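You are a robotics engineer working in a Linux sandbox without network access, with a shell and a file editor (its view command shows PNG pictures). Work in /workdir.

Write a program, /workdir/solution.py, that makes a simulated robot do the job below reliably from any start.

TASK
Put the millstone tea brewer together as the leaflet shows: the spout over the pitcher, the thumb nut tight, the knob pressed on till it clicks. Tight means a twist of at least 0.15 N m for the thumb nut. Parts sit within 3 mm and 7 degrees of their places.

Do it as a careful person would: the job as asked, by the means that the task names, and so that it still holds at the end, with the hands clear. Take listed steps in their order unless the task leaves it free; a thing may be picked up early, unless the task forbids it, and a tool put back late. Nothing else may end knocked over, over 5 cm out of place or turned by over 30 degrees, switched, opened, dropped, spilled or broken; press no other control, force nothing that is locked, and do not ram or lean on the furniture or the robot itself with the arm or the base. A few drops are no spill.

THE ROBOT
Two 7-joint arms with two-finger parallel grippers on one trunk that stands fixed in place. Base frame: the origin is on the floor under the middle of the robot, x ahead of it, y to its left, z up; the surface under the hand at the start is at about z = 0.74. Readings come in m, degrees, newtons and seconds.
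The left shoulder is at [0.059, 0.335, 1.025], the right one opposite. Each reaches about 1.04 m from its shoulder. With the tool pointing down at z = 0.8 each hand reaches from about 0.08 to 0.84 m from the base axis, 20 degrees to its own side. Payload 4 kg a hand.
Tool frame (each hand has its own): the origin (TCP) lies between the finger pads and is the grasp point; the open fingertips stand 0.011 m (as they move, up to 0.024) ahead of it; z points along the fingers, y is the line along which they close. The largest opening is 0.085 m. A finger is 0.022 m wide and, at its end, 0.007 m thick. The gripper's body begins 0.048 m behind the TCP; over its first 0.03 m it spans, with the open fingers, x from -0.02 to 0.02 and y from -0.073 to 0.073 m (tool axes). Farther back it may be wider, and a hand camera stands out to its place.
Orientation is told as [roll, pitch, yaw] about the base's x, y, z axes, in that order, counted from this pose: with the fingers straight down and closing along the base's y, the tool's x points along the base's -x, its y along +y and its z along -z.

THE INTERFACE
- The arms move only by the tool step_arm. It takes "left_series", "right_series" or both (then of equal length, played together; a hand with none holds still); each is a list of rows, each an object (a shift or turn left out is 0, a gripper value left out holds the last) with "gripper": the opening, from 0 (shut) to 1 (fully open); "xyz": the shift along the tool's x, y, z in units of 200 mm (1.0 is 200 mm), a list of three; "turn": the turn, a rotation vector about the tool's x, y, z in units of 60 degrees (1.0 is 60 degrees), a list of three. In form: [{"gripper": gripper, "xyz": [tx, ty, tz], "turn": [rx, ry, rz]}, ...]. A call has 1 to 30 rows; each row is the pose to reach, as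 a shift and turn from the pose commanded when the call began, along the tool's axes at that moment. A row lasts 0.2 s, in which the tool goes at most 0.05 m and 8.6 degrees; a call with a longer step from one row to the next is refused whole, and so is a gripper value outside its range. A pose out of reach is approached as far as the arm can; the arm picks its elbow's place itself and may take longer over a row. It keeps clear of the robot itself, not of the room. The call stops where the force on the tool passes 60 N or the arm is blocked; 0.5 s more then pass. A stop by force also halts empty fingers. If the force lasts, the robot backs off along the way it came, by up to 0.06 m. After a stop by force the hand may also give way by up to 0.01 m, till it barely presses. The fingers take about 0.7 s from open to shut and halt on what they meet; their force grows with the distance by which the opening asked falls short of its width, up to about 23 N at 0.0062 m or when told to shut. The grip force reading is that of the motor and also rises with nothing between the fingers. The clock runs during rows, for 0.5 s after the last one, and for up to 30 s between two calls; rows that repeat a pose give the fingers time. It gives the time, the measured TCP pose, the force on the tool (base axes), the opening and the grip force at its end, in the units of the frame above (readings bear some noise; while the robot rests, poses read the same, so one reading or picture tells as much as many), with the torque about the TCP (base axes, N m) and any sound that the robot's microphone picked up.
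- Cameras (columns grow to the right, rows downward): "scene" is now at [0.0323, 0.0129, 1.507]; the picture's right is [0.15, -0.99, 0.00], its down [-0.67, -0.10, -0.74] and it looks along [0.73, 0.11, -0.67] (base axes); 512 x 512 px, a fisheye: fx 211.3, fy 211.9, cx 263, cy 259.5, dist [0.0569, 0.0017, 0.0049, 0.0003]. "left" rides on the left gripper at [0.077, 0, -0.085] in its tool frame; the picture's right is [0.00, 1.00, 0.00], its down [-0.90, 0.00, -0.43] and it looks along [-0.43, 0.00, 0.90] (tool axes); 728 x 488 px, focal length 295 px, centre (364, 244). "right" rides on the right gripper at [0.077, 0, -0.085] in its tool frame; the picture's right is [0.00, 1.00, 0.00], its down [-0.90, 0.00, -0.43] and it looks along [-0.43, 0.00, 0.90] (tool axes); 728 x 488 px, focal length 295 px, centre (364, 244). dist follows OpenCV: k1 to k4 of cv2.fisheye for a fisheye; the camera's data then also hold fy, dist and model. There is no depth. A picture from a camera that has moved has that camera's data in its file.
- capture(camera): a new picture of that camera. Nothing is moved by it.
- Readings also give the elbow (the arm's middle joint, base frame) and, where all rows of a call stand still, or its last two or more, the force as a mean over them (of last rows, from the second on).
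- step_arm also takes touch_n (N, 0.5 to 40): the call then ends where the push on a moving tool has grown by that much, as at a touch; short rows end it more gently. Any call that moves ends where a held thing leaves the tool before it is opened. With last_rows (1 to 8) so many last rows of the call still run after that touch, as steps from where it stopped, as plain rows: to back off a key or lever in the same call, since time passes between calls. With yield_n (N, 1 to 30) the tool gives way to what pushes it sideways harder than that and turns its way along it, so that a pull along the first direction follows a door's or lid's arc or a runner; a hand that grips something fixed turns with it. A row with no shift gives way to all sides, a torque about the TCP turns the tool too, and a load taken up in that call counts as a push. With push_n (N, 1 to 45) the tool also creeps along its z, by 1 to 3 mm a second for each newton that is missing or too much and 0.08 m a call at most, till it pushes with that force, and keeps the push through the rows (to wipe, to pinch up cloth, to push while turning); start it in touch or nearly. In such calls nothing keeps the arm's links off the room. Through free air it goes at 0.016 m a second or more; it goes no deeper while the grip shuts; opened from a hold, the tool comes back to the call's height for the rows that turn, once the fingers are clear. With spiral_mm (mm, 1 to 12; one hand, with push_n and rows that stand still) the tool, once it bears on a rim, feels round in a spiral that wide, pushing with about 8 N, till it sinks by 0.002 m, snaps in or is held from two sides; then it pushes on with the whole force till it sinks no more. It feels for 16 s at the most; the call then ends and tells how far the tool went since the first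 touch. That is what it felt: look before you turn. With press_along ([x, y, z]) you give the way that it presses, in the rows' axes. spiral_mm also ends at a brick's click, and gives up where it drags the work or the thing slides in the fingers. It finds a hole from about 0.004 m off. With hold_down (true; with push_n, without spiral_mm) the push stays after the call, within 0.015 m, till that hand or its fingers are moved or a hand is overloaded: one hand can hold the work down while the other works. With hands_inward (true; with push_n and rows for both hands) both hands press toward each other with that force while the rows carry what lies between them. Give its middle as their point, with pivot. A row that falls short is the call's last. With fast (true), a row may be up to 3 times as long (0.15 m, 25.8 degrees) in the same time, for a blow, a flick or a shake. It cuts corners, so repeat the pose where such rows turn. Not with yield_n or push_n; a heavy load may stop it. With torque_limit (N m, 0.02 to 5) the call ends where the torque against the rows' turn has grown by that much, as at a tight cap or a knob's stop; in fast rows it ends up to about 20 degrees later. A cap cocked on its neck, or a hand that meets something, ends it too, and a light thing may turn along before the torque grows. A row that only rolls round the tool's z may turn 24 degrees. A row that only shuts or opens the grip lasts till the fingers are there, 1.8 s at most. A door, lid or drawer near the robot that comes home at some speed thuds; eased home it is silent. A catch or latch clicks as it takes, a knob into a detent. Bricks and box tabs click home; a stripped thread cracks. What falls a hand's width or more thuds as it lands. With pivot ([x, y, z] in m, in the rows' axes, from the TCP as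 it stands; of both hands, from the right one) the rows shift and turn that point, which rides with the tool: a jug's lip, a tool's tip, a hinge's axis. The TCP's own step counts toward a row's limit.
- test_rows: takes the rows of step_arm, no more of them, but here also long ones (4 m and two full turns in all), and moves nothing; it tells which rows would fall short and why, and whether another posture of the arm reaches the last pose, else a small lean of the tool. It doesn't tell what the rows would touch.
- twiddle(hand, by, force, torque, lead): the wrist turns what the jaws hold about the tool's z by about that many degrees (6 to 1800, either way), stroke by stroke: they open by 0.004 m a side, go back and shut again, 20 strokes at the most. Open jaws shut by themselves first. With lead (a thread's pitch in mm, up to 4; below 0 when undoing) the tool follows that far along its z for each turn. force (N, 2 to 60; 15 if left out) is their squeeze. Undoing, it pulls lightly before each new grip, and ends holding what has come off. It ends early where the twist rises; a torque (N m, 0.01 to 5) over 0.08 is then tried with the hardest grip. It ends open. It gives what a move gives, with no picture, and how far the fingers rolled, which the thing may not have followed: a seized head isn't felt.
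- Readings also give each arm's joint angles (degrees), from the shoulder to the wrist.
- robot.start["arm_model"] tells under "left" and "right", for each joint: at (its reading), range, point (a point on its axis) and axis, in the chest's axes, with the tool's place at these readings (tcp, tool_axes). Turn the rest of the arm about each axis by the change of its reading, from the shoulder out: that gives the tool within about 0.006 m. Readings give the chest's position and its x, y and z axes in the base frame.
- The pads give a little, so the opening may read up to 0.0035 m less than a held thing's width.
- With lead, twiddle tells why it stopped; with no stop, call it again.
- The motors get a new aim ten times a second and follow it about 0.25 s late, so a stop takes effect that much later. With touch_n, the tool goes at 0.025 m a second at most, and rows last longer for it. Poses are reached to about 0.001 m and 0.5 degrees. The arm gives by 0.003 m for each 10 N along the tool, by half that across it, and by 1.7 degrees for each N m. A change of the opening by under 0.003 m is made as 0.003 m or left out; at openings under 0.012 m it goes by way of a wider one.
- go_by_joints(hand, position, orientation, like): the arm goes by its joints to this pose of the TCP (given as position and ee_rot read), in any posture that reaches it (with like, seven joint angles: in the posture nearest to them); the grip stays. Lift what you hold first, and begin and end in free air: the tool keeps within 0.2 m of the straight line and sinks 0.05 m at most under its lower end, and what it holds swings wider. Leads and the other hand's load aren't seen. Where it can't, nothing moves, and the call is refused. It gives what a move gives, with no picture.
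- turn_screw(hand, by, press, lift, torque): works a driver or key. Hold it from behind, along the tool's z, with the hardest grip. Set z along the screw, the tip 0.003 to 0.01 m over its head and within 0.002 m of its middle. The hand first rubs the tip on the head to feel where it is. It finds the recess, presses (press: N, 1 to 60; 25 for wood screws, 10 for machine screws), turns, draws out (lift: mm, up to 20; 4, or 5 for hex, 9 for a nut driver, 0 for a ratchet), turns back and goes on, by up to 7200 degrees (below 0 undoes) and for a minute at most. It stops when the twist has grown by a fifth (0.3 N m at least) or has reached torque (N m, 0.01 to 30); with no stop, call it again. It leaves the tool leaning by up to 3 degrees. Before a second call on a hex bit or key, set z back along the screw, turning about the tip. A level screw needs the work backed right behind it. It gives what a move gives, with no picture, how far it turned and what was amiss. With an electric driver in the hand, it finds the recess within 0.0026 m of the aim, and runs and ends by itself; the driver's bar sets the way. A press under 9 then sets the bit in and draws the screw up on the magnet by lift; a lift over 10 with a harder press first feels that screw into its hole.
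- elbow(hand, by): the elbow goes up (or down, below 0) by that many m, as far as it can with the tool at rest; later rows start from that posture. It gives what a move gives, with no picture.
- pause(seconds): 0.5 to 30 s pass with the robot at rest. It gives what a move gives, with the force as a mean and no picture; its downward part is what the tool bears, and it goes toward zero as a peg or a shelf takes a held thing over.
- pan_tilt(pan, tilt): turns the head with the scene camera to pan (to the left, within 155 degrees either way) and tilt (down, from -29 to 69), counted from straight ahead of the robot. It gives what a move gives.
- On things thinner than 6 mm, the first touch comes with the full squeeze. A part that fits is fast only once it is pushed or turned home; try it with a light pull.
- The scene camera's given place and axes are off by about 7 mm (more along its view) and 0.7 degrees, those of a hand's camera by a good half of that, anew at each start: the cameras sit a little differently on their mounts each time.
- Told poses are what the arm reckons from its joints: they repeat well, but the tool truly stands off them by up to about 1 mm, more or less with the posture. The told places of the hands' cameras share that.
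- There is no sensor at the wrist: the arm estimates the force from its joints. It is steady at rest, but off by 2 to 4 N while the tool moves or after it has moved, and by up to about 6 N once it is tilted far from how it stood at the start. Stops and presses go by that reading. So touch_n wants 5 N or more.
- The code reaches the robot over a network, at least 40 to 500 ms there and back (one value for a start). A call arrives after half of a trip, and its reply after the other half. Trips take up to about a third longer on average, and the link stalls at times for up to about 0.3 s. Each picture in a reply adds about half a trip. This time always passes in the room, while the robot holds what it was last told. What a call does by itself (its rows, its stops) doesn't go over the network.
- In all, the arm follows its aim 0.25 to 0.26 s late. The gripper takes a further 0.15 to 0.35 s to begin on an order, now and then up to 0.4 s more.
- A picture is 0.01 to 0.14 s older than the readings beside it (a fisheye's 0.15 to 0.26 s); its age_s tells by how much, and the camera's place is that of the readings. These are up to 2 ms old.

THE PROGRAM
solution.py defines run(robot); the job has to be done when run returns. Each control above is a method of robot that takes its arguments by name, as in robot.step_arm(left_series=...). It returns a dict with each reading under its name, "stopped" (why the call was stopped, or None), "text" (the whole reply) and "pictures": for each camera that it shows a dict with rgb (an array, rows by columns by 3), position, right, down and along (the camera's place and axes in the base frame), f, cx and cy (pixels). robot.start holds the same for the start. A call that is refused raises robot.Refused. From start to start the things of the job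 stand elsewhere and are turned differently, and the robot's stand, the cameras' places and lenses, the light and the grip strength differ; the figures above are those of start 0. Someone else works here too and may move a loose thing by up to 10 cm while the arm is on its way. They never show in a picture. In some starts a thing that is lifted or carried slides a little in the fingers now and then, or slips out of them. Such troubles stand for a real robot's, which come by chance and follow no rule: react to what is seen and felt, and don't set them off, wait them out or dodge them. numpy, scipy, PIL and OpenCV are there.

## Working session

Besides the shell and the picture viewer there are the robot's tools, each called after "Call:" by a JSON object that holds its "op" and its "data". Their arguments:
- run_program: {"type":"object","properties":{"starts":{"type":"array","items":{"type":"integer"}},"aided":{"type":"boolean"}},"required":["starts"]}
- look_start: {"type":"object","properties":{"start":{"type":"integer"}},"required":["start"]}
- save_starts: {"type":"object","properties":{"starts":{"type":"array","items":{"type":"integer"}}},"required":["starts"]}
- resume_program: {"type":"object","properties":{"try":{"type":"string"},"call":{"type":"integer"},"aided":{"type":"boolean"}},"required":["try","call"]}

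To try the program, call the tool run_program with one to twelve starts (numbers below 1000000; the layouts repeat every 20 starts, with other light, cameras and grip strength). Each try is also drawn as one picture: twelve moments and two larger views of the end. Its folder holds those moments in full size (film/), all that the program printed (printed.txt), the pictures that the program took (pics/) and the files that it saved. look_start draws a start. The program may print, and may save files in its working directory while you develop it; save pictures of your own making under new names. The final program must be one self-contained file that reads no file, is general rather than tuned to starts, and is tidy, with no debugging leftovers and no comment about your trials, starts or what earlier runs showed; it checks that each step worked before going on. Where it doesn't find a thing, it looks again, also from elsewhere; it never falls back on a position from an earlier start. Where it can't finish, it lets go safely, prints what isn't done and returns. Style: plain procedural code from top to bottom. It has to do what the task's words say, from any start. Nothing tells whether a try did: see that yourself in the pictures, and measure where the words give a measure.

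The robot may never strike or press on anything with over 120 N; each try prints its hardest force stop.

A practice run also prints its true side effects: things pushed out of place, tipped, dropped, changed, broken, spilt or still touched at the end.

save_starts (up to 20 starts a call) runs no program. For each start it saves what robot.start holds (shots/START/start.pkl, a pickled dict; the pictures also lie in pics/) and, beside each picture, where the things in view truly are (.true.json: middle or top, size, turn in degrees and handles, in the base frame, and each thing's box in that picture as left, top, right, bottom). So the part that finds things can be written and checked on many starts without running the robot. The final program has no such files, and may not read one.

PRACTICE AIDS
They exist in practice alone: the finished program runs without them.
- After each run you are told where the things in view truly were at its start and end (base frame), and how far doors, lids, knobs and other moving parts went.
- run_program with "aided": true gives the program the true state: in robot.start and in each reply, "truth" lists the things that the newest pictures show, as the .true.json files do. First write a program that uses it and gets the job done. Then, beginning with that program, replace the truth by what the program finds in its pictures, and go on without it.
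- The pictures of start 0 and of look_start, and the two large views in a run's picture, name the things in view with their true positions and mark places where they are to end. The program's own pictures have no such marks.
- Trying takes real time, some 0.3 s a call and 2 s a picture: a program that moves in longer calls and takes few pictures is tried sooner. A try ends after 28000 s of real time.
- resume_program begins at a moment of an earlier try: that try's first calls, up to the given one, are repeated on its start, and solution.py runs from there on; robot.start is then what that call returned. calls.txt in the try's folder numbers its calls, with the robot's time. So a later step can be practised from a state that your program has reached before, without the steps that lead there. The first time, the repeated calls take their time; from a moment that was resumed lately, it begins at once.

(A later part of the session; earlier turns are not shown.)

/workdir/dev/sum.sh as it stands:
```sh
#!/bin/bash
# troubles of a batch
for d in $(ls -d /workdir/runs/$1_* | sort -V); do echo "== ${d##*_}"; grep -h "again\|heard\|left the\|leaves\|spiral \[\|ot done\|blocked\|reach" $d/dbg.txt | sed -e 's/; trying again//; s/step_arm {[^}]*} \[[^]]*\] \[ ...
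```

Call:
{"op": "run_program", "data": {"starts": [41,61,20,25,26,31,32,34,37,39,50,48], "aided": true}}

```text
start 41: the program ran to its end; ended at 897 s after 534 calls; force stops 0; side effects: none; picture: runs/020_start41/film.png
truly, at the start (base frame, m): brewer base middle [0.514, 0.036, 0.749], turned -37.0 degrees; brewer pillar middle [0.475, 0.243, 0.788], turned -151.0 degrees; brewer pitcher middle [0.416, 0.168, 0.764], turned -61.0 degrees; brewer cup middle [0.654, 0.061, 0.754], turned -47.0 degrees; spouted mill bed middle [0.303, 0.111, 0.75], turned 22.0 degrees; nylon washer middle [0.443, -0.053, 0.768], turned 120.0 degrees; millstone bowl middle [0.693, -0.035, 0.771], turned 133.0 degrees; crank handle middle [0.603, 0.085, 0.766], turned -133.0 degrees; infuser basket middle [0.637, -0.207, 0.758], turned -42.0 degrees; millstone lid middle [0.715, -0.137, 0.752], turned 44.0 degrees; thumb nut middle [0.34, 0.154, 0.746], turned -30.0 degrees; lid knob middle [0.359, 0.196, 0.75], turned -35.0 degrees; brewer leaflet middle [0.686, 0.198, 0.886], turned -45.0 degrees; parts holder middle [0.464, -0.09, 0.757], turned -60.0 degrees; boxed cup pair middle [0.746, -0.343, 0.759], turned -45.0 degrees; oolong packet middle [0.817, -0.272, 0.757], turned -41.0 degrees
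truly, at the end (base frame, m): brewer base middle [0.514, 0.036, 0.749], turned -37.0 degrees; brewer pitcher middle [0.526, 0.027, 0.778], turned -129.0 degrees; brewer cup middle [0.578, -0.011, 0.768], turned -65.0 degrees; spouted mill bed middle [0.471, 0.067, 0.832], turned -37.0 degrees; millstone bowl middle [0.453, 0.081, 0.859], turned 143.0 degrees; crank handle middle [0.427, 0.101, 0.894], turned -149.0 degrees; infuser basket middle [0.463, 0.074, 0.88], turned -12.0 degrees; millstone lid middle [0.463, 0.074, 0.904], turned 73.0 degrees; lid knob middle [0.463, 0.074, 0.918], turned -42.0 degrees
truly, parts that move: shipping carton left bottom flap turns from 90 (shut) to 0 (open) degrees: 0 at the start, 0 to 0 on the way, 0 at the end
real 1314 cpu 80 done 11 The brewer is put together. JUDGE ok

start 61: the program ran to its end; ended at 1019 s after 555 calls; force stops 0; side effects: none; picture: runs/020_start61/film.png
truly, at the start (base frame, m): brewer base middle [0.514, 0.036, 0.749], turned -37.0 degrees; brewer pillar middle [0.475, 0.243, 0.788], turned -151.0 degrees; brewer pitcher middle [0.416, 0.168, 0.764], turned -61.0 degrees; brewer cup middle [0.654, 0.061, 0.754], turned -47.0 degrees; spouted mill bed middle [0.303, 0.111, 0.75], turned 22.0 degrees; nylon washer middle [0.443, -0.053, 0.768], turned 120.0 degrees; millstone bowl middle [0.693, -0.035, 0.771], turned 133.0 degrees; crank handle middle [0.603, 0.085, 0.766], turned -133.0 degrees; infuser basket middle [0.637, -0.207, 0.758], turned -42.0 degrees; millstone lid middle [0.715, -0.137, 0.752], turned 44.0 degrees; thumb nut middle [0.34, 0.154, 0.746], turned -30.0 degrees; lid knob middle [0.359, 0.196, 0.75], turned -35.0 degrees; brewer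 leaflet middle [0.686, 0.198, 0.886], turned -45.0 degrees; parts holder middle [0.464, -0.09, 0.757], turned -60.0 degrees
truly, at the end (base frame, m): brewer base middle [0.514, 0.036, 0.749], turned -37.0 degrees; brewer pitcher middle [0.526, 0.026, 0.778], turned -125.0 degrees; brewer cup middle [0.577, -0.011, 0.768], turned -93.0 degrees; spouted mill bed middle [0.472, 0.068, 0.832], turned -35.0 degrees; millstone bowl middle [0.453, 0.082, 0.859], turned 143.0 degrees; crank handle middle [0.427, 0.101, 0.894], turned -152.0 degrees; infuser basket middle [0.462, 0.074, 0.88], turned -14.0 degrees; millstone lid middle [0.463, 0.074, 0.904], turned 77.0 degrees; lid knob middle [0.463, 0.074, 0.918], turned -42.0 degrees
truly, parts that move: shipping carton left wall turns from 90 (shut) to 0 (open) degrees: 2 at the start, 2 to 2 on the way, 2 at the end
real 1472 cpu 86 done 11 The brewer is put together. JUDGE ok

start 20: the program ran to its end; ended at 1002 s after 540 calls; force stops 0; side effects: none; picture: runs/020_start20/film.png
truly, at the start (base frame, m): brewer base middle [0.609, 0.209, 0.749], turned 84.0 degrees; brewer pillar middle [0.592, 0.382, 0.788], turned -86.0 degrees; brewer pitcher middle [0.664, 0.419, 0.764], turned -160.0 degrees; brewer cup middle [0.429, -0.102, 0.754], turned -57.0 degrees; spouted mill bed middle [0.461, 0.381, 0.75], turned 63.0 degrees; nylon washer middle [0.45, 0.269, 0.768], turned 90.0 degrees; millstone bowl middle [0.629, 0.024, 0.771], turned -159.0 degrees; crank handle middle [0.382, 0.164, 0.766], turned -123.0 degrees; infuser basket middle [0.451, 0.102, 0.758], turned 68.0 degrees; millstone lid middle [0.549, -0.076, 0.752], turned 84.0 degrees; thumb nut middle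 [0.646, 0.233, 0.764], turned -99.0 degrees; lid knob middle [0.51, 0.022, 0.75], turned 69.0 degrees; parts holder middle [0.45, 0.227, 0.757], turned -90.0 degrees; oolong packet middle [0.535, -0.22, 0.757], turned -86.0 degrees; boxed cup pair middle [0.435, -0.22, 0.759], turned -90.0 degrees; boxed caddy middle [0.635, -0.22, 0.76], turned -86.0 degrees
truly, at the end (base frame, m): brewer base middle [0.609, 0.209, 0.749], turned 84.0 degrees; brewer pillar middle [0.602, 0.145, 0.796], turned -95.0 degrees; brewer pitcher middle [0.611, 0.224, 0.778], turned -4.0 degrees; brewer cup middle [0.617, 0.289, 0.768], turned -4.0 degrees; spouted mill bed middle [0.603, 0.157, 0.832], turned 84.0 degrees; millstone bowl middle [0.601, 0.134, 0.859], turned -96.0 degrees; crank handle middle [0.598, 0.102, 0.894], turned -118.0 degrees; infuser basket middle [0.602, 0.146, 0.88], turned 78.0 degrees; millstone lid middle [0.602, 0.146, 0.904], turned 105.0 degrees; lid knob middle [0.602, 0.146, 0.918], turned 81.0 degrees; shipping carton back bottom flap middle [0.451, -0.565, 0.751], turned to 0.0 degrees (shut 90.0, open 0.0); shipping carton front bottom flap middle [0.451, -0.425, 0.742], turned to 0.0 degrees (shut 90.0, open 0.0); shipping carton back wall middle [0.535, -0.565, 0.751], turned to 178.0 degrees (shut 90.0, open 0.0); shipping carton left bottom flap middle [0.455, -0.395, 0.748], turned to 0.0 degrees (shut 90.0, open 0.0); red tape gun middle [0.529, -0.789, 0.769], turned 0.0 degrees; shipping carton left wall middle [0.535, -0.395, 0.748], turned to 2.0 degrees (shut 90.0, open 0.0)
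truly, parts that move: shipping carton back bottom flap turns from 90 (shut) to 0 (open) degrees: 0 at the start, 0 to 0 on the way, 0 at the end; shipping carton front bottom flap turns from 90 (shut) to 0 (open) degrees: 0 at the start, 0 to 0 on the way, 0 at the end; shipping carton back wall turns from 90 (shut) to 0 (open) degrees: 178 at the start, 178 to 178 on the way, 178 at the end; shipping carton left bottom flap turns from 90 (shut) to 0 (open) degrees: 0 at the start, 0 to 0 on the way, 0 at the end; shipping carton left wall turns from 90 (shut) to 0 (open) degrees: 2 at the start, 2 to 2 on the way, 2 at the end
real 1504 cpu 75 done 11 The brewer is put together. JUDGE ok

start 25: the program ran to its end; ended at 985 s after 585 calls; force stops 0; side effects: none; picture: runs/020_start25/film.png
truly, at the start (base frame, m): brewer base middle [0.467, 0.145, 0.749], turned -88.0 degrees; brewer pillar middle [0.489, 0.38, 0.788], turned -50.0 degrees; brewer pitcher middle [0.499, 0.306, 0.764], turned 6.0 degrees; brewer cup middle [0.567, 0.059, 0.754], turned -8.0 degrees; spouted mill bed middle [0.333, 0.323, 0.75], turned 74.0 degrees; nylon washer middle [0.335, 0.217, 0.768], turned 90.0 degrees; millstone bowl middle [0.494, -0.097, 0.771], turned -84.0 degrees; crank handle middle [0.575, 0.2, 0.766], turned 170.0 degrees; infuser basket middle [0.3, 0.026, 0.758], turned 28.0 degrees; millstone lid middle [0.381, -0.126, 0.752], turned 92.0 degrees; thumb nut middle [0.419, 0.103, 0.764], turned 1.0 degrees; lid knob middle [0.386, 0.15, 0.75], turned 28.0 degrees; boxed caddy middle [0.535, -0.27, 0.76], turned -86.0 degrees; oolong packet middle [0.435, -0.27, 0.757], turned -86.0 degrees; brewer leaflet middle [0.68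, 0.138, 0.886], turned -90.0 degrees; parts holder middle [0.335, 0.175, 0.757], turned -90.0 degrees
truly, at the end (base frame, m): brewer base middle [0.467, 0.145, 0.749], turned -89.0 degrees; brewer pitcher middle [0.467, 0.129, 0.778], turned -176.0 degrees; brewer cup middle [0.469, 0.065, 0.768], turned 42.0 degrees; spouted mill bed middle [0.466, 0.197, 0.832], turned -87.0 degrees; millstone bowl middle [0.465, 0.22, 0.859], turned 91.0 degrees; crank handle middle [0.464, 0.252, 0.894], turned -129.0 degrees; millstone lid middle [0.466, 0.206, 0.904], turned 131.0 degrees; lid knob middle [0.466, 0.206, 0.918], turned 50.0 degrees; shipping carton back bottom flap middle [0.351, -0.615, 0.751], turned to 0.0 degrees (shut 90.0, open 0.0); shipping carton front bottom flap middle [0.351, -0.475, 0.742], turned to 0.0 degrees (shut 90.0, open 0.0); shipping carton back wall middle [0.435, -0.615, 0.751], turned to 178.0 degrees (shut 90.0, open 0.0); shipping carton left bottom flap middle [0.355, -0.445, 0.748], turned to 0.0 degrees (shut 90.0, open 0.0); shipping carton left wall middle [0.435, -0.445, 0.748], turned to 2.0 degrees (shut 90.0, open 0.0); shipping carton back top flap middle [0.519, -0.615, 0.751], turned to 0.0 degrees (shut 90.0, open 0.0); red tape gun middle [0.429, -0.84, 0.769], turned 0.0 degrees; shipping carton left top flap middle [0.515, -0.445, 0.748], turned to 0.0 degrees (shut 90.0, open 0.0)
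truly, parts that move: shipping carton back bottom flap turns from 90 (shut) to 0 (open) degrees: 0 at the start, 0 to 0 on the way, 0 at the end; shipping carton front bottom flap turns from 90 (shut) to 0 (open) degrees: 0 at the start, 0 to 0 on the way, 0 at the end; shipping carton back wall turns from 90 (shut) to 0 (open) degrees: 178 at the start, 178 to 178 on the way, 178 at the end; shipping carton left bottom flap turns from 90 (shut) to 0 (open) degrees: 0 at the start, 0 to 0 on the way, 0 at the end; shipping carton left wall turns from 90 (shut) to 0 (open) degrees: 2 at the start, 2 to 2 on the way, 2 at the end; shipping carton back top flap turns from 90 (shut) to 0 (open) degrees: 0 at the start, 0 to 0 on the way, 0 at the end; shipping carton left top flap turns from 90 (shut) to 0 (open) degrees: 0 at the start, 0 to 0 on the way, 0 at the end
real 1458 cpu 92 done 11 The brewer is put together. JUDGE lid [ 0.1 -3.   0. ] y-0 t0; knob [ 0.1 -3.   0. ] y0 t0

start 26: the program ran to its end; ended at 1343 s after 812 calls; force stops 0; side effects: none; picture: runs/020_start26/film.png
truly, at the start (base frame, m): brewer base middle [0.459, 0.028, 0.749], turned -94.0 degrees; brewer pillar middle [0.487, 0.181, 0.788], turned 0.0 degrees; brewer pitcher middle [0.503, 0.274, 0.764], turned 121.0 degrees; brewer cup middle [0.562, -0.102, 0.754], turned 88.0 degrees; spouted mill bed middle [0.347, 0.242, 0.75], turned 80.0 degrees; nylon washer middle [0.308, 0.109, 0.768], turned 102.0 degrees; millstone bowl middle [0.526, -0.225, 0.771], turned -124.0 degrees; crank handle middle [0.371, 0.138, 0.766], turned -13.0 degrees; infuser basket middle [0.321, -0.054, 0.758], turned 83.0 degrees; millstone lid middle [0.367, -0.15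, 0.752], turned 1.0 degrees; thumb nut middle [0.429, 0.28, 0.746], turned -22.0 degrees; lid knob middle [0.418, -0.233, 0.75], turned -3.0 degrees; brewer leaflet middle [0.671, 0.031, 0.886], turned -90.0 degrees; boxed caddy middle [0.535, -0.37, 0.76], turned -86.0 degrees; oolong packet middle [0.435, -0.37, 0.757], turned -86.0 degrees; boxed cup pair middle [0.335, -0.37, 0.759], turned -90.0 degrees
truly, at the end (base frame, m): brewer base middle [0.459, 0.028, 0.749], turned -94.0 degrees; brewer pillar middle [0.464, 0.092, 0.796], turned -3.0 degrees; brewer pitcher middle [0.457, 0.012, 0.778], turned 173.0 degrees; brewer cup middle [0.453, -0.052, 0.768], turned 134.0 degrees; spouted mill bed middle [0.463, 0.08, 0.832], turned -93.0 degrees; nylon washer middle [0.464, 0.092, 0.83], turned 115.0 degrees; millstone bowl middle [0.464, 0.103, 0.859], turned 86.0 degrees; crank handle middle [0.466, 0.135, 0.894], turned -77.0 degrees; millstone lid middle [0.463, 0.092, 0.904], turned 17.0 degrees; thumb nut middle [0.464, 0.092, 0.839], turned -80.0 degrees; shipping carton front bottom flap middle [0.351, -0.575, 0.742], turned to 0.0 degrees (shut 90.0, open 0.0); shipping carton left bottom flap middle [0.355, -0.545, 0.748], turned to 0.0 degrees (shut 90.0, open 0.0); shipping carton back bottom flap middle [0.351, -0.715, 0.751], turned to 0.0 degrees (shut 90.0, open 0.0); shipping carton left wall middle [0.435, -0.545, 0.748], turned to 2.0 degrees (shut 90.0, open 0.0); shipping carton back wall middle [0.435, -0.715, 0.751], turned to 178.0 degrees (shut 90.0, open 0.0); boxed cup pair middle [0.335, -0.37, 0.759], turned -90.0 degrees
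truly, parts that move: shipping carton front bottom flap turns from 90 (shut) to 0 (open) degrees: 0 at the start, 0 to 0 on the way, 0 at the end; shipping carton left bottom flap turns from 90 (shut) to 0 (open) degrees: 0 at the start, 0 to 0 on the way, 0 at the end; shipping carton back bottom flap turns from 90 (shut) to 0 (open) degrees: 0 at the start, 0 to 0 on the way, 0 at the end; shipping carton left wall turns from 90 (shut) to 0 (open) degrees: 2 at the start, 2 to 2 on the way, 2 at the end; shipping carton back wall turns from 90 (shut) to 0 (open) degrees: 178 at the start, 178 to 178 on the way, 178 at the end
real 1792 cpu 150 done 11 The brewer is put together. JUDGE ok

start 31: the program ran to its end; ended at 989 s after 550 calls; force stops 0; side effects: none; picture: runs/020_start31/film.png
truly, at the start (base frame, m): brewer base middle [0.44, 0.096, 0.749], turned -97.0 degrees; brewer pillar middle [0.476, 0.305, 0.788], turned -164.0 degrees; brewer pitcher middle [0.555, 0.295, 0.764], turned 2.0 degrees; brewer cup middle [0.565, 0.024, 0.754], turned 87.0 degrees; spouted mill bed middle [0.338, 0.311, 0.75], turned -177.0 degrees; nylon washer middle [0.321, 0.209, 0.768], turned 86.0 degrees; millstone bowl middle [0.404, -0.092, 0.771], turned 81.0 degrees; crank handle middle [0.533, 0.103, 0.766], turned 153.0 degrees; infuser basket middle [0.405, -0.198, 0.758], turned -161.0 degrees; millstone lid middle [0.312, -0.041, 0.752], turned -91.0 degrees; thumb nut middle [0.432, 0.078, 0.76], turned -35.0 degrees; lid knob middle [0.48, -0.168, 0.75], turned -77.0 degrees; brewer leaflet middle [0.675, 0.105, 0.886], turned -90.0 degrees; parts holder middle [0.318, 0.167, 0.757], turned -94.0 degrees; oolong packet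 middle [0.435, -0.32, 0.757], turned -86.0 degrees; boxed caddy middle [0.535, -0.32, 0.76], turned -86.0 degrees
truly, at the end (base frame, m): brewer base middle [0.44, 0.096, 0.749], turned -97.0 degrees; brewer pitcher middle [0.439, 0.079, 0.778], turned 176.0 degrees; brewer cup middle [0.431, 0.016, 0.768], turned 130.0 degrees; spouted mill bed middle [0.447, 0.147, 0.832], turned -95.0 degrees; millstone bowl middle [0.449, 0.171, 0.859], turned 83.0 degrees; crank handle middle [0.454, 0.203, 0.894], turned 125.0 degrees; millstone lid middle [0.449, 0.159, 0.904], turned -57.0 degrees; lid knob middle [0.449, 0.159, 0.918], turned -55.0 degrees; shipping carton back bottom flap middle [0.351, -0.665, 0.751], turned to 0.0 degrees (shut 90.0, open 0.0); shipping carton front bottom flap middle [0.351, -0.525, 0.742], turned to 0.0 degrees (shut 90.0, open 0.0); shipping carton left bottom flap middle [0.355, -0.495, 0.748], turned to 0.0 degrees (shut 90.0, open 0.0); shipping carton back wall middle [0.435, -0.665, 0.751], turned to 178.0 degrees (shut 90.0, open 0.0); shipping carton middle [0.435, -0.525, 0.742], turned -90.0 degrees; shipping carton left wall middle [0.435, -0.495, 0.748], turned to 2.0 degrees (shut 90.0, open 0.0); shipping carton back top flap middle [0.519, -0.665, 0.751], turned to 0.0 degrees (shut 90.0, open 0.0); boxed cup pair middle [0.335, -0.32, 0.759], turned -90.0 degrees
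truly, parts that move: shipping carton back bottom flap turns from 90 (shut) to 0 (open) degrees: 0 at the start, 0 to 0 on the way, 0 at the end; shipping carton front bottom flap turns from 90 (shut) to 0 (open) degrees: 0 at the start, 0 to 0 on the way, 0 at the end; shipping carton left bottom flap turns from 90 (shut) to 0 (open) degrees: 0 at the start, 0 to 0 on the way, 0 at the end; shipping carton back wall turns from 90 (shut) to 0 (open) degrees: 178 at the start, 178 to 178 on the way, 178 at the end; shipping carton left wall turns from 90 (shut) to 0 (open) degrees: 2 at the start, 2 to 2 on the way, 2 at the end; shipping carton back top flap turns from 90 (shut) to 0 (open) degrees: 0 at the start, 0 to 0 on the way, 0 at the end
real 1476 cpu 88 done 11 The brewer is put together. JUDGE ok

start 32: the program ran to its end; ended at 1065 s after 575 calls; force stops 0; side effects: none; picture: runs/020_start32/film.png
truly, at the start (base frame, m): brewer base middle [0.443, -0.018, 0.749], turned -88.0 degrees; brewer pillar middle [0.451, 0.192, 0.788], turned -145.0 degrees; brewer pitcher middle [0.552, 0.128, 0.764], turned 178.0 degrees; brewer cup middle [0.563, -0.149, 0.754], turned 100.0 degrees; spouted mill bed middle [0.322, 0.221, 0.75], turned -51.0 degrees; nylon washer middle [0.33, 0.048, 0.768], turned 103.0 degrees; millstone bowl middle [0.438, -0.22, 0.771], turned 41.0 degrees; infuser basket middle [0.333, -0.278, 0.758], turned -87.0 degrees; millstone lid middle [0.308, -0.135, 0.752], turned 163.0 degrees; thumb nut middle [0.408, 0.02, 0.764], turned -59.0 degrees; lid knob middle [0.485, 0.136, 0.75], turned -5.0 degrees; brewer leaflet middle [0.676, -0.001, 0.886], turned -89.0 degrees; boxed caddy middle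 [0.535, -0.42, 0.76], turned -86.0 degrees; oolong packet middle [0.435, -0.42, 0.757], turned -86.0 degrees; boxed cup pair middle [0.335, -0.42, 0.759], turned -90.0 degrees; parts holder middle [0.34, 0.007, 0.757], turned -77.0 degrees
truly, at the end (base frame, m): brewer base middle [0.443, -0.018, 0.749], turned -88.0 degrees; brewer pitcher middle [0.443, -0.035, 0.778], turned -178.0 degrees; brewer cup middle [0.445, -0.098, 0.768], turned 162.0 degrees; spouted mill bed middle [0.441, 0.034, 0.832], turned -86.0 degrees; millstone bowl middle [0.439, 0.057, 0.859], turned 92.0 degrees; crank handle middle [0.438, 0.09, 0.894], turned 20.0 degrees; millstone lid middle [0.441, 0.046, 0.904], turned -166.0 degrees; lid knob middle [0.441, 0.046, 0.918], turned -104.0 degrees; shipping carton left bottom flap middle [0.355, -0.595, 0.748], turned to 0.0 degrees (shut 90.0, open 0.0); shipping carton front bottom flap middle [0.351, -0.625, 0.742], turned to 0.0 degrees (shut 90.0, open 0.0); shipping carton back bottom flap middle [0.351, -0.765, 0.751], turned to 0.0 degrees (shut 90.0, open 0.0); boxed cup pair middle [0.335, -0.42, 0.759], turned -90.0 degrees; shipping carton left wall middle [0.435, -0.595, 0.748], turned to 2.0 degrees (shut 90.0, open 0.0); shipping carton middle [0.435, -0.625, 0.742], turned -90.0 degrees; shipping carton back wall middle [0.435, -0.765, 0.751], turned to 178.0 degrees (shut 90.0, open 0.0); oolong packet middle [0.435, -0.42, 0.757], turned -86.0 degrees
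truly, parts that move: shipping carton left bottom flap turns from 90 (shut) to 0 (open) degrees: 0 at the start, 0 to 0 on the way, 0 at the end; shipping carton front bottom flap turns from 90 (shut) to 0 (open) degrees: 0 at the start, 0 to 0 on the way, 0 at the end; shipping carton back bottom flap turns from 90 (shut) to 0 (open) degrees: 0 at the start, 0 to 0 on the way, 0 at the end; shipping carton left wall turns from 90 (shut) to 0 (open) degrees: 2 at the start, 2 to 2 on the way, 2 at the end; shipping carton back wall turns from 90 (shut) to 0 (open) degrees: 178 at the start, 178 to 178 on the way, 178 at the end
real 1577 cpu 93 done 11 The brewer is put together. JUDGE ok

start 34: the program ran to its end; ended at 1148 s after 1485 calls; force stops 0; side effects: none; picture: runs/020_start34/film.png
truly, at the start (base frame, m): brewer base middle [0.415, 0.005, 0.749], turned -90.0 degrees; brewer pillar middle [0.238, -0.067, 0.788], turned -1.0 degrees; brewer pitcher middle [0.479, 0.167, 0.764], turned -19.0 degrees; brewer cup middle [0.345, -0.291, 0.754], turned 110.0 degrees; spouted mill bed middle [0.319, 0.189, 0.75], turned 87.0 degrees; nylon washer middle [0.311, 0.071, 0.768], turned 97.0 degrees; millstone bowl middle [0.401, -0.178, 0.771], turned 58.0 degrees; crank handle middle [0.239, 0.071, 0.766], turned 87.0 degrees; infuser basket middle [0.262, -0.143, 0.758], turned 14.0 degrees; millstone lid middle [0.502, -0.214, 0.752], turned 133.0 degrees; thumb nut middle [0.213, 0.146, 0.746], turned 38.0 degrees; lid knob middle [0.52, -0.039, 0.75], turned 176.0 degrees; boxed caddy middle [0.485, -0.42, 0.76], turned -86.0 degrees; oolong packet middle [0.385, -0.42, 0.757], turned -86.0 degrees; parts holder middle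 [0.316, 0.029, 0.757], turned -83.0 degrees; brewer leaflet middle [0.628, -0.007, 0.886], turned -89.0 degrees
truly, at the end (base frame, m): brewer base middle [0.415, 0.005, 0.749], turned -90.0 degrees; brewer pillar middle [0.415, 0.069, 0.796], turned 1.0 degrees; brewer pitcher middle [0.415, -0.01, 0.778], turned -177.0 degrees; brewer cup middle [0.415, -0.075, 0.768], turned 110.0 degrees; spouted mill bed middle [0.416, 0.057, 0.832], turned -89.0 degrees; nylon washer middle [0.432, 0.09, 0.83], turned -173.0 degrees; millstone bowl middle [0.401, -0.178, 0.771], turned 58.0 degrees; crank handle middle [0.239, 0.071, 0.766], turned 87.0 degrees; infuser basket middle [0.262, -0.143, 0.758], turned 14.0 degrees; millstone lid middle [0.502, -0.214, 0.752], turned 133.0 degrees; thumb nut middle [0.213, 0.146, 0.746], turned 38.0 degrees; shipping carton left bottom flap middle [0.305, -0.595, 0.748], turned to 0.0 degrees (shut 90.0, open 0.0); shipping carton front bottom flap middle [0.301, -0.625, 0.742], turned to 0.0 degrees (shut 90.0, open 0.0); brewer leaflet middle [0.628, -0.007, 0.886], turned -89.0 degrees; parts holder middle [0.316, 0.029, 0.757], turned -83.0 degrees; shipping carton left wall middle [0.385, -0.595, 0.748], turned to 2.0 degrees (shut 90.0, open 0.0)
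truly, parts that move: shipping carton left bottom flap turns from 90 (shut) to 0 (open) degrees: 0 at the start, 0 to 0 on the way, 0 at the end; shipping carton front bottom flap turns from 90 (shut) to 0 (open) degrees: 0 at the start, 0 to 0 on the way, 0 at the end; shipping carton left wall turns from 90 (shut) to 0 (open) degrees: 2 at the start, 2 to 2 on the way, 2 at the end; shipping carton back bottom flap turns from 90 (shut) to 0 (open) degrees: 0 at the start, 0 to 0 on the way, 0 at the end
real 2088 cpu 714 done 4 Not done: washer, nut, bowl, basket, lid, handle, knob JUDGE washer [17. 21.  0.] y-0 t180; nut [-202.   77.  -93.] y-0 t0; bowl [ -20.1 -256.8  -88. ] y-32 t0; basket [-153. -212. -122.] y-0 t0

start 37: the program ran to its end; ended at 875 s after 610 calls; force stops 0; side effects: none; picture: runs/020_start37/film.png
truly, at the start (base frame, m): brewer base middle [0.515, 0.155, 0.749], turned -90.0 degrees; brewer pillar middle [0.489, 0.366, 0.788], turned 82.0 degrees; brewer pitcher middle [0.575, 0.344, 0.764], turned 171.0 degrees; brewer cup middle [0.56, -0.033, 0.754], turned 95.0 degrees; spouted mill bed middle [0.402, 0.326, 0.75], turned -92.0 degrees; nylon washer middle [0.411, 0.22, 0.768], turned 98.0 degrees; millstone bowl middle [0.551, -0.13, 0.771], turned -136.0 degrees; crank handle middle [0.372, -0.037, 0.766], turned 174.0 degrees; infuser basket middle [0.443, -0.037, 0.758], turned 81.0 degrees; millstone lid middle [0.449, -0.144, 0.752], turned -176.0 degrees; thumb nut middle [0.492, 0.239, 0.764], turned 163.0 degrees; lid knob middle [0.607, 0.265, 0.75], turned -50.0 degrees; parts holder middle [0.417, 0.178, 0.757], turned -82.0 degrees; brewer leaflet middle [0.725, 0.155, 0.886],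 turned -90.0 degrees; boxed cup pair middle [0.385, -0.27, 0.759], turned -90.0 degrees; oolong packet middle [0.485, -0.27, 0.757], turned -86.0 degrees
truly, at the end (base frame, m): brewer base middle [0.563, 0.124, 0.749], turned -89.0 degrees; brewer pitcher middle [0.563, 0.108, 0.778], turned 180.0 degrees; brewer cup middle [0.564, 0.044, 0.768], turned 114.0 degrees; spouted mill bed middle [0.563, 0.176, 0.832], turned -87.0 degrees; millstone bowl middle [0.56, 0.2, 0.859], turned 96.0 degrees; crank handle middle [0.557, 0.233, 0.894], turned -149.0 degrees; millstone lid middle [0.561, 0.188, 0.904], turned -144.0 degrees; lid knob middle [0.561, 0.188, 0.918], turned -59.0 degrees; shipping carton back bottom flap middle [0.401, -0.615, 0.751], turned to 0.0 degrees (shut 90.0, open 0.0); shipping carton front bottom flap middle [0.401, -0.475, 0.742], turned to 0.0 degrees (shut 90.0, open 0.0); shipping carton left bottom flap middle [0.405, -0.445, 0.748], turned to 0.0 degrees (shut 90.0, open 0.0); shipping carton back wall middle [0.485, -0.615, 0.751], turned to 178.0 degrees (shut 90.0, open 0.0); shipping carton middle [0.485, -0.475, 0.742], turned -90.0 degrees; shipping carton left wall middle [0.485, -0.445, 0.748], turned to 2.0 degrees (shut 90.0, open 0.0); shipping carton back top flap middle [0.569, -0.615, 0.751], turned to 0.0 degrees (shut 90.0, open 0.0); red tape gun middle [0.479, -0.84, 0.769], turned 0.0 degrees
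truly, parts that move: shipping carton back bottom flap turns from 90 (shut) to 0 (open) degrees: 0 at the start, 0 to 0 on the way, 0 at the end; shipping carton front bottom flap turns from 90 (shut) to 0 (open) degrees: 0 at the start, 0 to 0 on the way, 0 at the end; shipping carton left bottom flap turns from 90 (shut) to 0 (open) degrees: 0 at the start, 0 to 0 on the way, 0 at the end; shipping carton back wall turns from 90 (shut) to 0 (open) degrees: 178 at the start, 178 to 178 on the way, 178 at the end; shipping carton left wall turns from 90 (shut) to 0 (open) degrees: 2 at the start, 2 to 2 on the way, 2 at the end; shipping carton back top flap turns from 90 (shut) to 0 (open) degrees: 0 at the start, 0 to 0 on the way, 0 at the end
real 1342 cpu 84 done 11 The brewer is put together. JUDGE bowl [-0.7  0.6  0. ] y5 t0; handle [-4.1  1.   0. ] y-0 t0

start 39: the program ran to its end; ended at 1014 s after 576 calls; force stops 0; side effects: none; picture: runs/020_start39/film.png
truly, at the start (base frame, m): brewer base middle [0.529, 0.154, 0.749], turned -91.0 degrees; brewer pillar middle [0.501, 0.353, 0.788], turned -179.0 degrees; brewer pitcher middle [0.594, 0.349, 0.764], turned -44.0 degrees; brewer cup middle [0.473, -0.041, 0.754], turned -130.0 degrees; spouted mill bed middle [0.361, 0.377, 0.75], turned -140.0 degrees; nylon washer middle [0.407, 0.213, 0.768], turned 86.0 degrees; millstone bowl middle [0.492, -0.151, 0.771], turned -146.0 degrees; crank handle middle [0.626, 0.194, 0.766], turned -146.0 degrees; infuser basket middle [0.401, 0.049, 0.758], turned 77.0 degrees; millstone lid middle [0.375, -0.083, 0.752], turned -42.0 degrees; thumb nut middle [0.547, 0.159, 0.764], turned 54.0 degrees; lid knob middle [0.612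, 0.261, 0.75], turned -45.0 degrees; oolong packet middle [0.485, -0.27, 0.757], turned -86.0 degrees; boxed caddy middle [0.585, -0.27, 0.76], turned -86.0 degrees; brewer leaflet middle [0.722, 0.148, 0.886], turned -91.0 degrees; boxed cup pair middle [0.385, -0.27, 0.759], turned -90.0 degrees
truly, at the end (base frame, m): brewer base middle [0.529, 0.154, 0.749], turned -91.0 degrees; brewer pillar middle [0.531, 0.219, 0.796], turned 179.0 degrees; brewer pitcher middle [0.528, 0.138, 0.778], turned -178.0 degrees; brewer cup middle [0.527, 0.074, 0.768], turned -121.0 degrees; spouted mill bed middle [0.53, 0.207, 0.832], turned -91.0 degrees; millstone bowl middle [0.531, 0.23, 0.859], turned 89.0 degrees; crank handle middle [0.531, 0.262, 0.894], turned -89.0 degrees; millstone lid middle [0.531, 0.218, 0.904], turned 0.0 degrees; lid knob middle [0.531, 0.218, 0.918], turned -27.0 degrees; shipping carton back bottom flap middle [0.401, -0.615, 0.751], turned to 0.0 degrees (shut 90.0, open 0.0); shipping carton front bottom flap middle [0.401, -0.475, 0.742], turned to 0.0 degrees (shut 90.0, open 0.0); shipping carton left bottom flap middle [0.405, -0.445, 0.748], turned to 0.0 degrees (shut 90.0, open 0.0); shipping carton back wall middle [0.485, -0.615, 0.751], turned to 178.0 degrees (shut 90.0, open 0.0); shipping carton middle [0.485, -0.475, 0.742], turned -90.0 degrees; shipping carton left wall middle [0.485, -0.445, 0.748], turned to 2.0 degrees (shut 90.0, open 0.0); shipping carton back top flap middle [0.569, -0.615, 0.751], turned to 0.0 degrees (shut 90.0, open 0.0)
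truly, parts that move: shipping carton back bottom flap turns from 90 (shut) to 0 (open) degrees: 0 at the start, 0 to 0 on the way, 0 at the end; shipping carton front bottom flap turns from 90 (shut) to 0 (open) degrees: 0 at the start, 0 to 0 on the way, 0 at the end; shipping carton left bottom flap turns from 90 (shut) to 0 (open) degrees: 0 at the start, 0 to 0 on the way, 0 at the end; shipping carton back wall turns from 90 (shut) to 0 (open) degrees: 178 at the start, 178 to 178 on the way, 178 at the end; shipping carton left wall turns from 90 (shut) to 0 (open) degrees: 2 at the start, 2 to 2 on the way, 2 at the end; shipping carton back top flap turns from 90 (shut) to 0 (open) degrees: 0 at the start, 0 to 0 on the way, 0 at the end
real 1441 cpu 88 done 11 The brewer is put together. JUDGE ok

start 50: the program ran to its end; ended at 1064 s after 672 calls; force stops 0; side effects: none; picture: runs/020_start50/film.png
truly, at the start (base frame, m): brewer base middle [0.554, 0.023, 0.749], turned -84.0 degrees; brewer pillar middle [0.661, 0.075, 0.788], turned 135.0 degrees; brewer pitcher middle [0.654, 0.265, 0.764], turned -134.0 degrees; brewer cup middle [0.636, -0.139, 0.754], turned 95.0 degrees; spouted mill bed middle [0.479, 0.235, 0.75], turned 77.0 degrees; nylon washer middle [0.44, 0.107, 0.768], turned 93.0 degrees; millstone bowl middle [0.553, -0.233, 0.771], turned 18.0 degrees; crank handle middle [0.652, -0.053, 0.766], turned -51.0 degrees; infuser basket middle [0.424, -0.064, 0.758], turned 68.0 degrees; millstone lid middle [0.452, -0.238, 0.752], turned -19.0 degrees; thumb nut middle [0.633, 0.199, 0.746], turned -110.0 degrees; lid knob middle [0.585, 0.199, 0.75], turned -1.0 degrees; parts holder middle [0.442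, 0.065, 0.757], turned -87.0 degrees; brewer leaflet middle [0.775, 0.055, 0.886], turned -90.0 degrees; boxed cup pair middle [0.435, -0.37, 0.759], turned -90.0 degrees; oolong packet middle [0.535, -0.37, 0.757], turned -86.0 degrees
truly, at the end (base frame, m): brewer base middle [0.554, 0.023, 0.749], turned -84.0 degrees; brewer pillar middle [0.547, 0.087, 0.796], turned -173.0 degrees; brewer pitcher middle [0.556, 0.007, 0.778], turned -172.0 degrees; brewer cup middle [0.564, -0.057, 0.768], turned 101.0 degrees; spouted mill bed middle [0.548, 0.075, 0.832], turned -85.0 degrees; millstone bowl middle [0.546, 0.097, 0.859], turned 96.0 degrees; crank handle middle [0.542, 0.129, 0.894], turned -28.0 degrees; millstone lid middle [0.547, 0.086, 0.904], turned 7.0 degrees; lid knob middle [0.547, 0.086, 0.918], turned -12.0 degrees; shipping carton front bottom flap middle [0.451, -0.575, 0.742], turned to 0.0 degrees (shut 90.0, open 0.0); shipping carton left bottom flap middle [0.455, -0.545, 0.748], turned to 0.0 degrees (shut 90.0, open 0.0); shipping carton back bottom flap middle [0.451, -0.715, 0.751], turned to 0.0 degrees (shut 90.0, open 0.0); boxed cup pair middle [0.435, -0.37, 0.759], turned -90.0 degrees; shipping carton middle [0.535, -0.575, 0.742], turned -90.0 degrees; shipping carton left wall middle [0.535, -0.545, 0.748], turned to 2.0 degrees (shut 90.0, open 0.0); shipping carton back wall middle [0.535, -0.715, 0.751], turned to 178.0 degrees (shut 90.0, open 0.0)
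truly, parts that move: shipping carton front bottom flap turns from 90 (shut) to 0 (open) degrees: 0 at the start, 0 to 0 on the way, 0 at the end; shipping carton left bottom flap turns from 90 (shut) to 0 (open) degrees: 0 at the start, 0 to 0 on the way, 0 at the end; shipping carton back bottom flap turns from 90 (shut) to 0 (open) degrees: 0 at the start, 0 to 0 on the way, 0 at the end; shipping carton left wall turns from 90 (shut) to 0 (open) degrees: 2 at the start, 2 to 2 on the way, 2 at the end; shipping carton back wall turns from 90 (shut) to 0 (open) degrees: 178 at the start, 178 to 178 on the way, 178 at the end
real 1605 cpu 94 done 11 The brewer is put together. JUDGE ok

start 48: the program ran to its end; ended at 1011 s after 611 calls; force stops 0; side effects: none; picture: runs/020_start48/film.png
truly, at the start (base frame, m): brewer base middle [0.387, 0.134, 0.749], turned -94.0 degrees; brewer pillar middle [0.397, 0.335, 0.788], turned -93.0 degrees; brewer pitcher middle [0.504, 0.326, 0.764], turned -98.0 degrees; brewer cup middle [0.492, 0.005, 0.754], turned 167.0 degrees; spouted mill bed middle [0.28, 0.354, 0.75], turned 86.0 degrees; nylon washer middle [0.286, 0.248, 0.768], turned 64.0 degrees; millstone bowl middle [0.529, -0.115, 0.771], turned -20.0 degrees; crank handle middle [0.477, 0.19, 0.766], turned -137.0 degrees; infuser basket middle [0.275, 0.057, 0.758], turned 72.0 degrees; millstone lid middle [0.415, -0.129, 0.752], turned -154.0 degrees; thumb nut middle [0.271, -0.043, 0.746], turned 149.0 degrees; lid knob middle [0.496, 0.264, 0.75], turned -20.0 degrees; brewer leaflet middle [0.625, 0.155, 0.886], turned -90.0 degrees; boxed caddy middle [0.485, -0.27, 0.76], turned -86.0 degrees; oolong packet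 middle [0.385, -0.27, 0.757], turned -86.0 degrees; carton leaflet middle [0.625, -0.495, 0.886], turned -90.0 degrees
truly, at the end (base frame, m): brewer base middle [0.387, 0.134, 0.749], turned -94.0 degrees; brewer pitcher middle [0.387, 0.119, 0.778], turned 173.0 degrees; brewer cup middle [0.381, 0.054, 0.768], turned -167.0 degrees; spouted mill bed middle [0.391, 0.186, 0.832], turned -93.0 degrees; millstone bowl middle [0.392, 0.21, 0.859], turned 86.0 degrees; crank handle middle [0.395, 0.242, 0.894], turned -103.0 degrees; millstone lid middle [0.391, 0.199, 0.904], turned -117.0 degrees; lid knob middle [0.391, 0.199, 0.918], turned -33.0 degrees; shipping carton back bottom flap middle [0.301, -0.615, 0.751], turned to 0.0 degrees (shut 90.0, open 0.0); shipping carton back wall middle [0.385, -0.615, 0.751], turned to 178.0 degrees (shut 90.0, open 0.0); shipping carton front bottom flap middle [0.301, -0.475, 0.742], turned to 0.0 degrees (shut 90.0, open 0.0); shipping carton left bottom flap middle [0.305, -0.445, 0.748], turned to 0.0 degrees (shut 90.0, open 0.0); shipping carton left wall middle [0.385, -0.445, 0.748], turned to 2.0 degrees (shut 90.0, open 0.0); shipping carton back top flap middle [0.469, -0.615, 0.751], turned to 0.0 degrees (shut 90.0, open 0.0); red tape gun middle [0.379, -0.84, 0.769], turned 0.0 degrees; shipping carton front top flap middle [0.469, -0.475, 0.742], turned to 0.0 degrees (shut 90.0, open 0.0)
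truly, parts that move: shipping carton back bottom flap turns from 90 (shut) to 0 (open) degrees: 0 at the start, 0 to 0 on the way, 0 at the end; shipping carton back wall turns from 90 (shut) to 0 (open) degrees: 178 at the start, 178 to 178 on the way, 178 at the end; shipping carton front bottom flap turns from 90 (shut) to 0 (open) degrees: 0 at the start, 0 to 0 on the way, 0 at the end; shipping carton left bottom flap turns from 90 (shut) to 0 (open) degrees: 0 at the start, 0 to 0 on the way, 0 at the end; shipping carton left wall turns from 90 (shut) to 0 (open) degrees: 2 at the start, 2 to 2 on the way, 2 at the end; shipping carton back top flap turns from 90 (shut) to 0 (open) degrees: 0 at the start, 0 to 0 on the way, 0 at the end; shipping carton front top flap turns from 90 (shut) to 0 (open) degrees: 0 at the start, 0 to 0 on the way, 0 at the end
real 1516 cpu 94 done 11 The brewer is put together. JUDGE ok
```

```bash
cd /workdir && dev/sum.sh 020 100 | cut -c1-900; sed -n '/MARK bowl/,/MARK handle/p' runs/020_start25/dbg.txt | grep -v step_arm | cut -c1-170;  grep "bowl" runs/020_start37/dbg.txt | cut -c1-170
```

```text
== start20
#515  0.0 heard: snap;
== start25
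the cup is not where it was;#329 v67 spiral [1.3 0.4 -2.4 0.2 -0.1 -0.7];#560  0.0 heard: snap;
== start26
#70  0.0413 the left tool went since the first touch: [0.0005, 0.0004, -0.0085] | stopped in row 3 (;#70 v13 spiral [-0.3 -0. 0.3 -0.2 0.2 -0.9];#247  0.0 stopped in row 6 (left hand): the held thing left the tool; the commanded pose is now the ;the nut slipped from the fingers;2 no hand can take the nut from where it is;the nut is not where it was;#387  0.0 stopped in row 3 (left hand): the held thing left the tool; the commanded pose is now the ;the nut slipped from the fingers;no hand can take the nut from where it is;#482  0.0252 the left tool went since the first touch: [-0.0011, 0.0001, -0.0056] | stopped in row 3;#482 v105 spiral [-0.7 0.4 -1.1 0.4 0.4 -0.4];#563  0.0095 stopped in row 13 (right hand): the held thing left the tool; the commanded pose is now;the bowl slipped from the fingers;#787  0.0 heard: snap;
== start31
#92 v17 spiral [-0. -0.3 -0.4 -0.3 0. 0.8];#280 v57 spiral [1.3 -1.8 4.3 0. -0.1 1.2];#296  0.0252 the left tool went since the first touch: [-0.001, 0.0018, -0.0055] | stopped in row 3 ;#296 v60 spiral [-0.5 1.8 -1.3 0.1 0.2 -0.1];#525  0.0 heard: snap;
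== start32
#138  0.0412 the left tool went since the first touch: [0.0014, -0.0004, -0.0083] | stopped in row 3;#138 v25 spiral [1.9 -0.9 -0.3 -0.4 -0.1 2.1];#550  0.0 heard: snap;
== start34
3 the left hand has no clear way;#407  0.0 stopped in row 4 (left hand): the held thing left the tool; the commanded pose is now the ;the washer slipped from the fingers;no hand can take the washer from where it is;#642  0.0853 left hand out of reach, approached as far as the arm can: row 3 (row 3: joint 6, 7 at i;no hand can take the washer from where it is;#735  0.0853 left hand out of reach, approached as far as the arm can: row 3 (row 3: joint 6, 7 at i;no hand can take the washer from where it is;#968  0.0853 left hand out of reach, approached as far as the arm can: row 3 (row 3: joint 6, 7 at i;2 no hand can take the washer from where it is;#1174  0.0853 left hand out of reach, approached as far as the arm can: row 4 (row 4: joint 6, 7 at ;2 no hand can take the washer from where it is;#1380  0.0853 left hand out of reach, approached as far as the arm can: row 4 (row 4: joint 6, 7 
== start37
the base is not where it was;#585  0.0 heard: snap;
== start39
#551  0.0 heard: snap;
== start41
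#69  0.0412 the left tool went since the first touch: [-0.0015, 0.0026, -0.008] | stopped in row 3 (;#69 v13 spiral [-1.6 2.5 0.7 0.2 -0.2 -2.6];#509  0.0 heard: snap;
== start48
#92  0.0413 the left tool went since the first touch: [0.0, 0.0004, -0.0088] | stopped in row 3 (lef;#92 v17 spiral [0.5 0.4 0.2 -0.3 -0. 0. ];the pitcher does not sit right;#586  0.0 heard: snap | stopped in row 14 (left hand): touch;
== start50
#69  0.0402 the left tool went since the first touch: [0.0, 0.0004, -0.0087] | stopped in row 3 (lef;#69 v13 spiral [0.6 -1.8 0.4 -1.2 -0.5 -1.3];2 the pitcher is not where it was;#282  0.0043 the left tool went since the first touch: [-0.0022, -0.0024, -0.007] | stopped in row 3;#282 v58 spiral [-0. -0. 3. 1.8 -6.6 3.2];#372 v77 spiral [2.9 0.6 5.9 -0.3 -0.3 0.4];#647  0.0 heard: snap;
== start61
#530  0.0 heard: snap;
#369 v74 MARK bowl 695.8
#378 v76 relocate bowl [492.2 -86.3 740.1 -84.2 0. ] 0.79 [0.2 -0.1 0.1] TE [0.6 0.7 -0.1] t0 y0
#384 v77 grip bowl 59.7 [-0.1 -0.2 -0.1 -0.2 -0. -0.2] [-0.1 0.1 0.4 -0.2 -0. -0.2] 0.48 [492.2 -86.3 794.8 55.8 180. ]
#394 v79 check bowl 59.7 [-0.2 0.3 -0.2 -0.1 -0.3 0.4] 1.79 0.43 0.5 TE [0.7 -0.5 -0.2] t0 y-0
#394 v79 relocate washer [464.5 207.6 828. -88.3 0. ] 0.8 [-0.8 -0.5 -0. ] TE [0.5 1.4 -0.5] t0 y0
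#398 v79 down [0.4 0.5 0.4 -0.1 -0.2 0.1]
#400 v80 check bowl 59.7 [-0.2 0.2 -0.2 0. -0.3 0.1] 1.12 0.45 0.52 TE [-0.1 0.4 -0.4] t0 y-1
#408 v82 inspect bowl [0.3 0.1 0.3 -0.4 0.1 -0.3] 0.79 TE [-0.7 0.7 -0.2] t0 y-0
#408 v82 relocate bowl [464.9 207.9 828.1 91.1 0. ] 0.79 [0. 0.3 -0. ] TE [-0.7 0.6 -0.1] t0 y-0
#408 v82 MARK basket 750.4
#416 v84 relocate basket [300.1 25.5 740. -0.3 0. ] 0.75 [0.3 0. -0. ] TE [-0.1 0.5 -0.6] t0 y0
#422 v85 grip basket 56.8 [-0.1 -0.2 -0.2 0.2 -0.3 -0. ] [0.1 -0.1 0.2 0.1 0.3 -0. ] 0.47 [300.1 25.5 788.9 119.7 180. ]
#431 v87 check basket 56.8 [0. -0.1 0.2 -0. 0.1 -0. ] 0.51 0.49 0.53 TE [-0.1 -0.2 -0.1] t0 y-0
#431 v87 relocate bowl [464.8 207.8 828.1 91.3 0. ] 0.78 [-0.1 -0.1 0.2] TE [-0.6 0.7 -0.1] t0 y-0
#435 v87 down [0.3 -0.8 0.1 -0.1 -0. -0.1]
#437 v88 check basket 56.8 [-0.1 0.2 0.3 -0.1 -0.2 -0. ] 0.74 0.4 0.41 TE [-0.1 -0.1 -0.6] t0 y0
#445 v90 inspect basket [1.2 -1.3 0.8 -0.8 -0.9 0. ] 0.76 TE [-0.7 0.3 -1.3] t0 y-0
#445 v90 relocate basket [465.4 207. 862.1 91.3 0. ] 0.75 [-0.6 0.5 -0. ] TE [-0.4 0. -0.6] t0 y-0
#445 v90 MARK lid 796.5
#453 v92 relocate lid [380.5 -126.7 739.9 1.9 0. ] 0.64 [0.4 0.1 0. ] TE [0.5 0.7 0.1] t0 y-0
#459 v93 grip lid 58.0 [-0.2 -0.3 0.8 -0.2 -0.1 0. ] [-0.1 0.1 0. -0.6 -0.2 0. ] 0.59 [380.5 -126.7 767.7 111.9 180. ]
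#468 v95 check lid 58.0 [-0.2 0.3 0. -0.2 0.1 -0. ] 0.9 0.48 0.57 TE [-0.3 0.1 0.3] t1 y-0
#468 v95 relocate basket [465.4 206.8 862.1 91.3 0. ] 0.76 [-0.1 -0.1 -0. ] TE [-0.4 0.2 -0.6] t0 y-0
#472 v95 down [0.6 -0.2 -0.1 -0. -0.1 0.2]
#474 v96 check lid 58.0 [0.3 0. -0.3 -0.1 0.2 -0. ] 0.32 0.54 0.56 TE [0.1 0.3 0.1] t1 y-0
#482 v98 inspect lid [1. -0.4 -0.1 0.2 -0.8 0. ] 0.71 TE [-0.2 0.6 0.1] t0 y0
#482 v98 relocate lid [466.3 206.4 891.9 -88.6 0. ] 0.7 [-0.1 -0. -0. ] TE [-0.3 0.6 0.1] t0 y-0
#482 v98 MARK handle 841.0
#393 v80 MARK bowl 630.0
#402 v82 relocate bowl [559.5 -121.5 740.1 -136.4 0. ] 0.76 [0.1 -0. 0.2] TE [-0.1 -0.6 -0.1] t0 y0
#408 v83 grip bowl 60.1 [0.5 -0. 0.5 -0. -0.4 -0.3] [-0.2 -0. 0.5 0. -0.3 -0.1] 0.41 [559.5 -121.5 794.9 -116.4 180. ]
#417 v85 check bowl 60.1 [0. -0. -0.2 0. -0.2 0. ] 0.46 0.47 0.48 TE [0.2 0.2 -0.1] t0 y-0
#423 v86 check bowl 59.5 [-0.1 0.3 0.2 -0.1 -0.2 -4.6] 9.72 0.37 0.46 TE [-0.3 0.4 -0.7] t0 y5
#431 v88 inspect bowl [-0.1 0.1 0.4 -0.5 -0. 4.8] 0.84 TE [-0.2 0.3 -0.2] t0 y0
#431 v88 relocate bowl [561.4 188.4 828. 95.6 0. ] 0.84 [-0. 0.4 0.1] TE [-0.2 0.1 -0. ] t0 y0
#454 v93 relocate bowl [561.3 188.2 828. 95.9 0. ] 0.71 [-0. -0.2 0.3] TE [-0.1 0.4 0. ] t0 y0
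#530 v109 relocate bowl [561.8 188.7 827.9 96.9 0. ] 0.69 [0.5 0.5 1. ] TE [-0.4 -0.1 0.1] t0 y-1
#608 v126 inspect bowl [-0.2 0.7 0.6 0.6 -0.2 4.7] 0.71 TE [-0.1 0.3 -0.6] t0 y1
```

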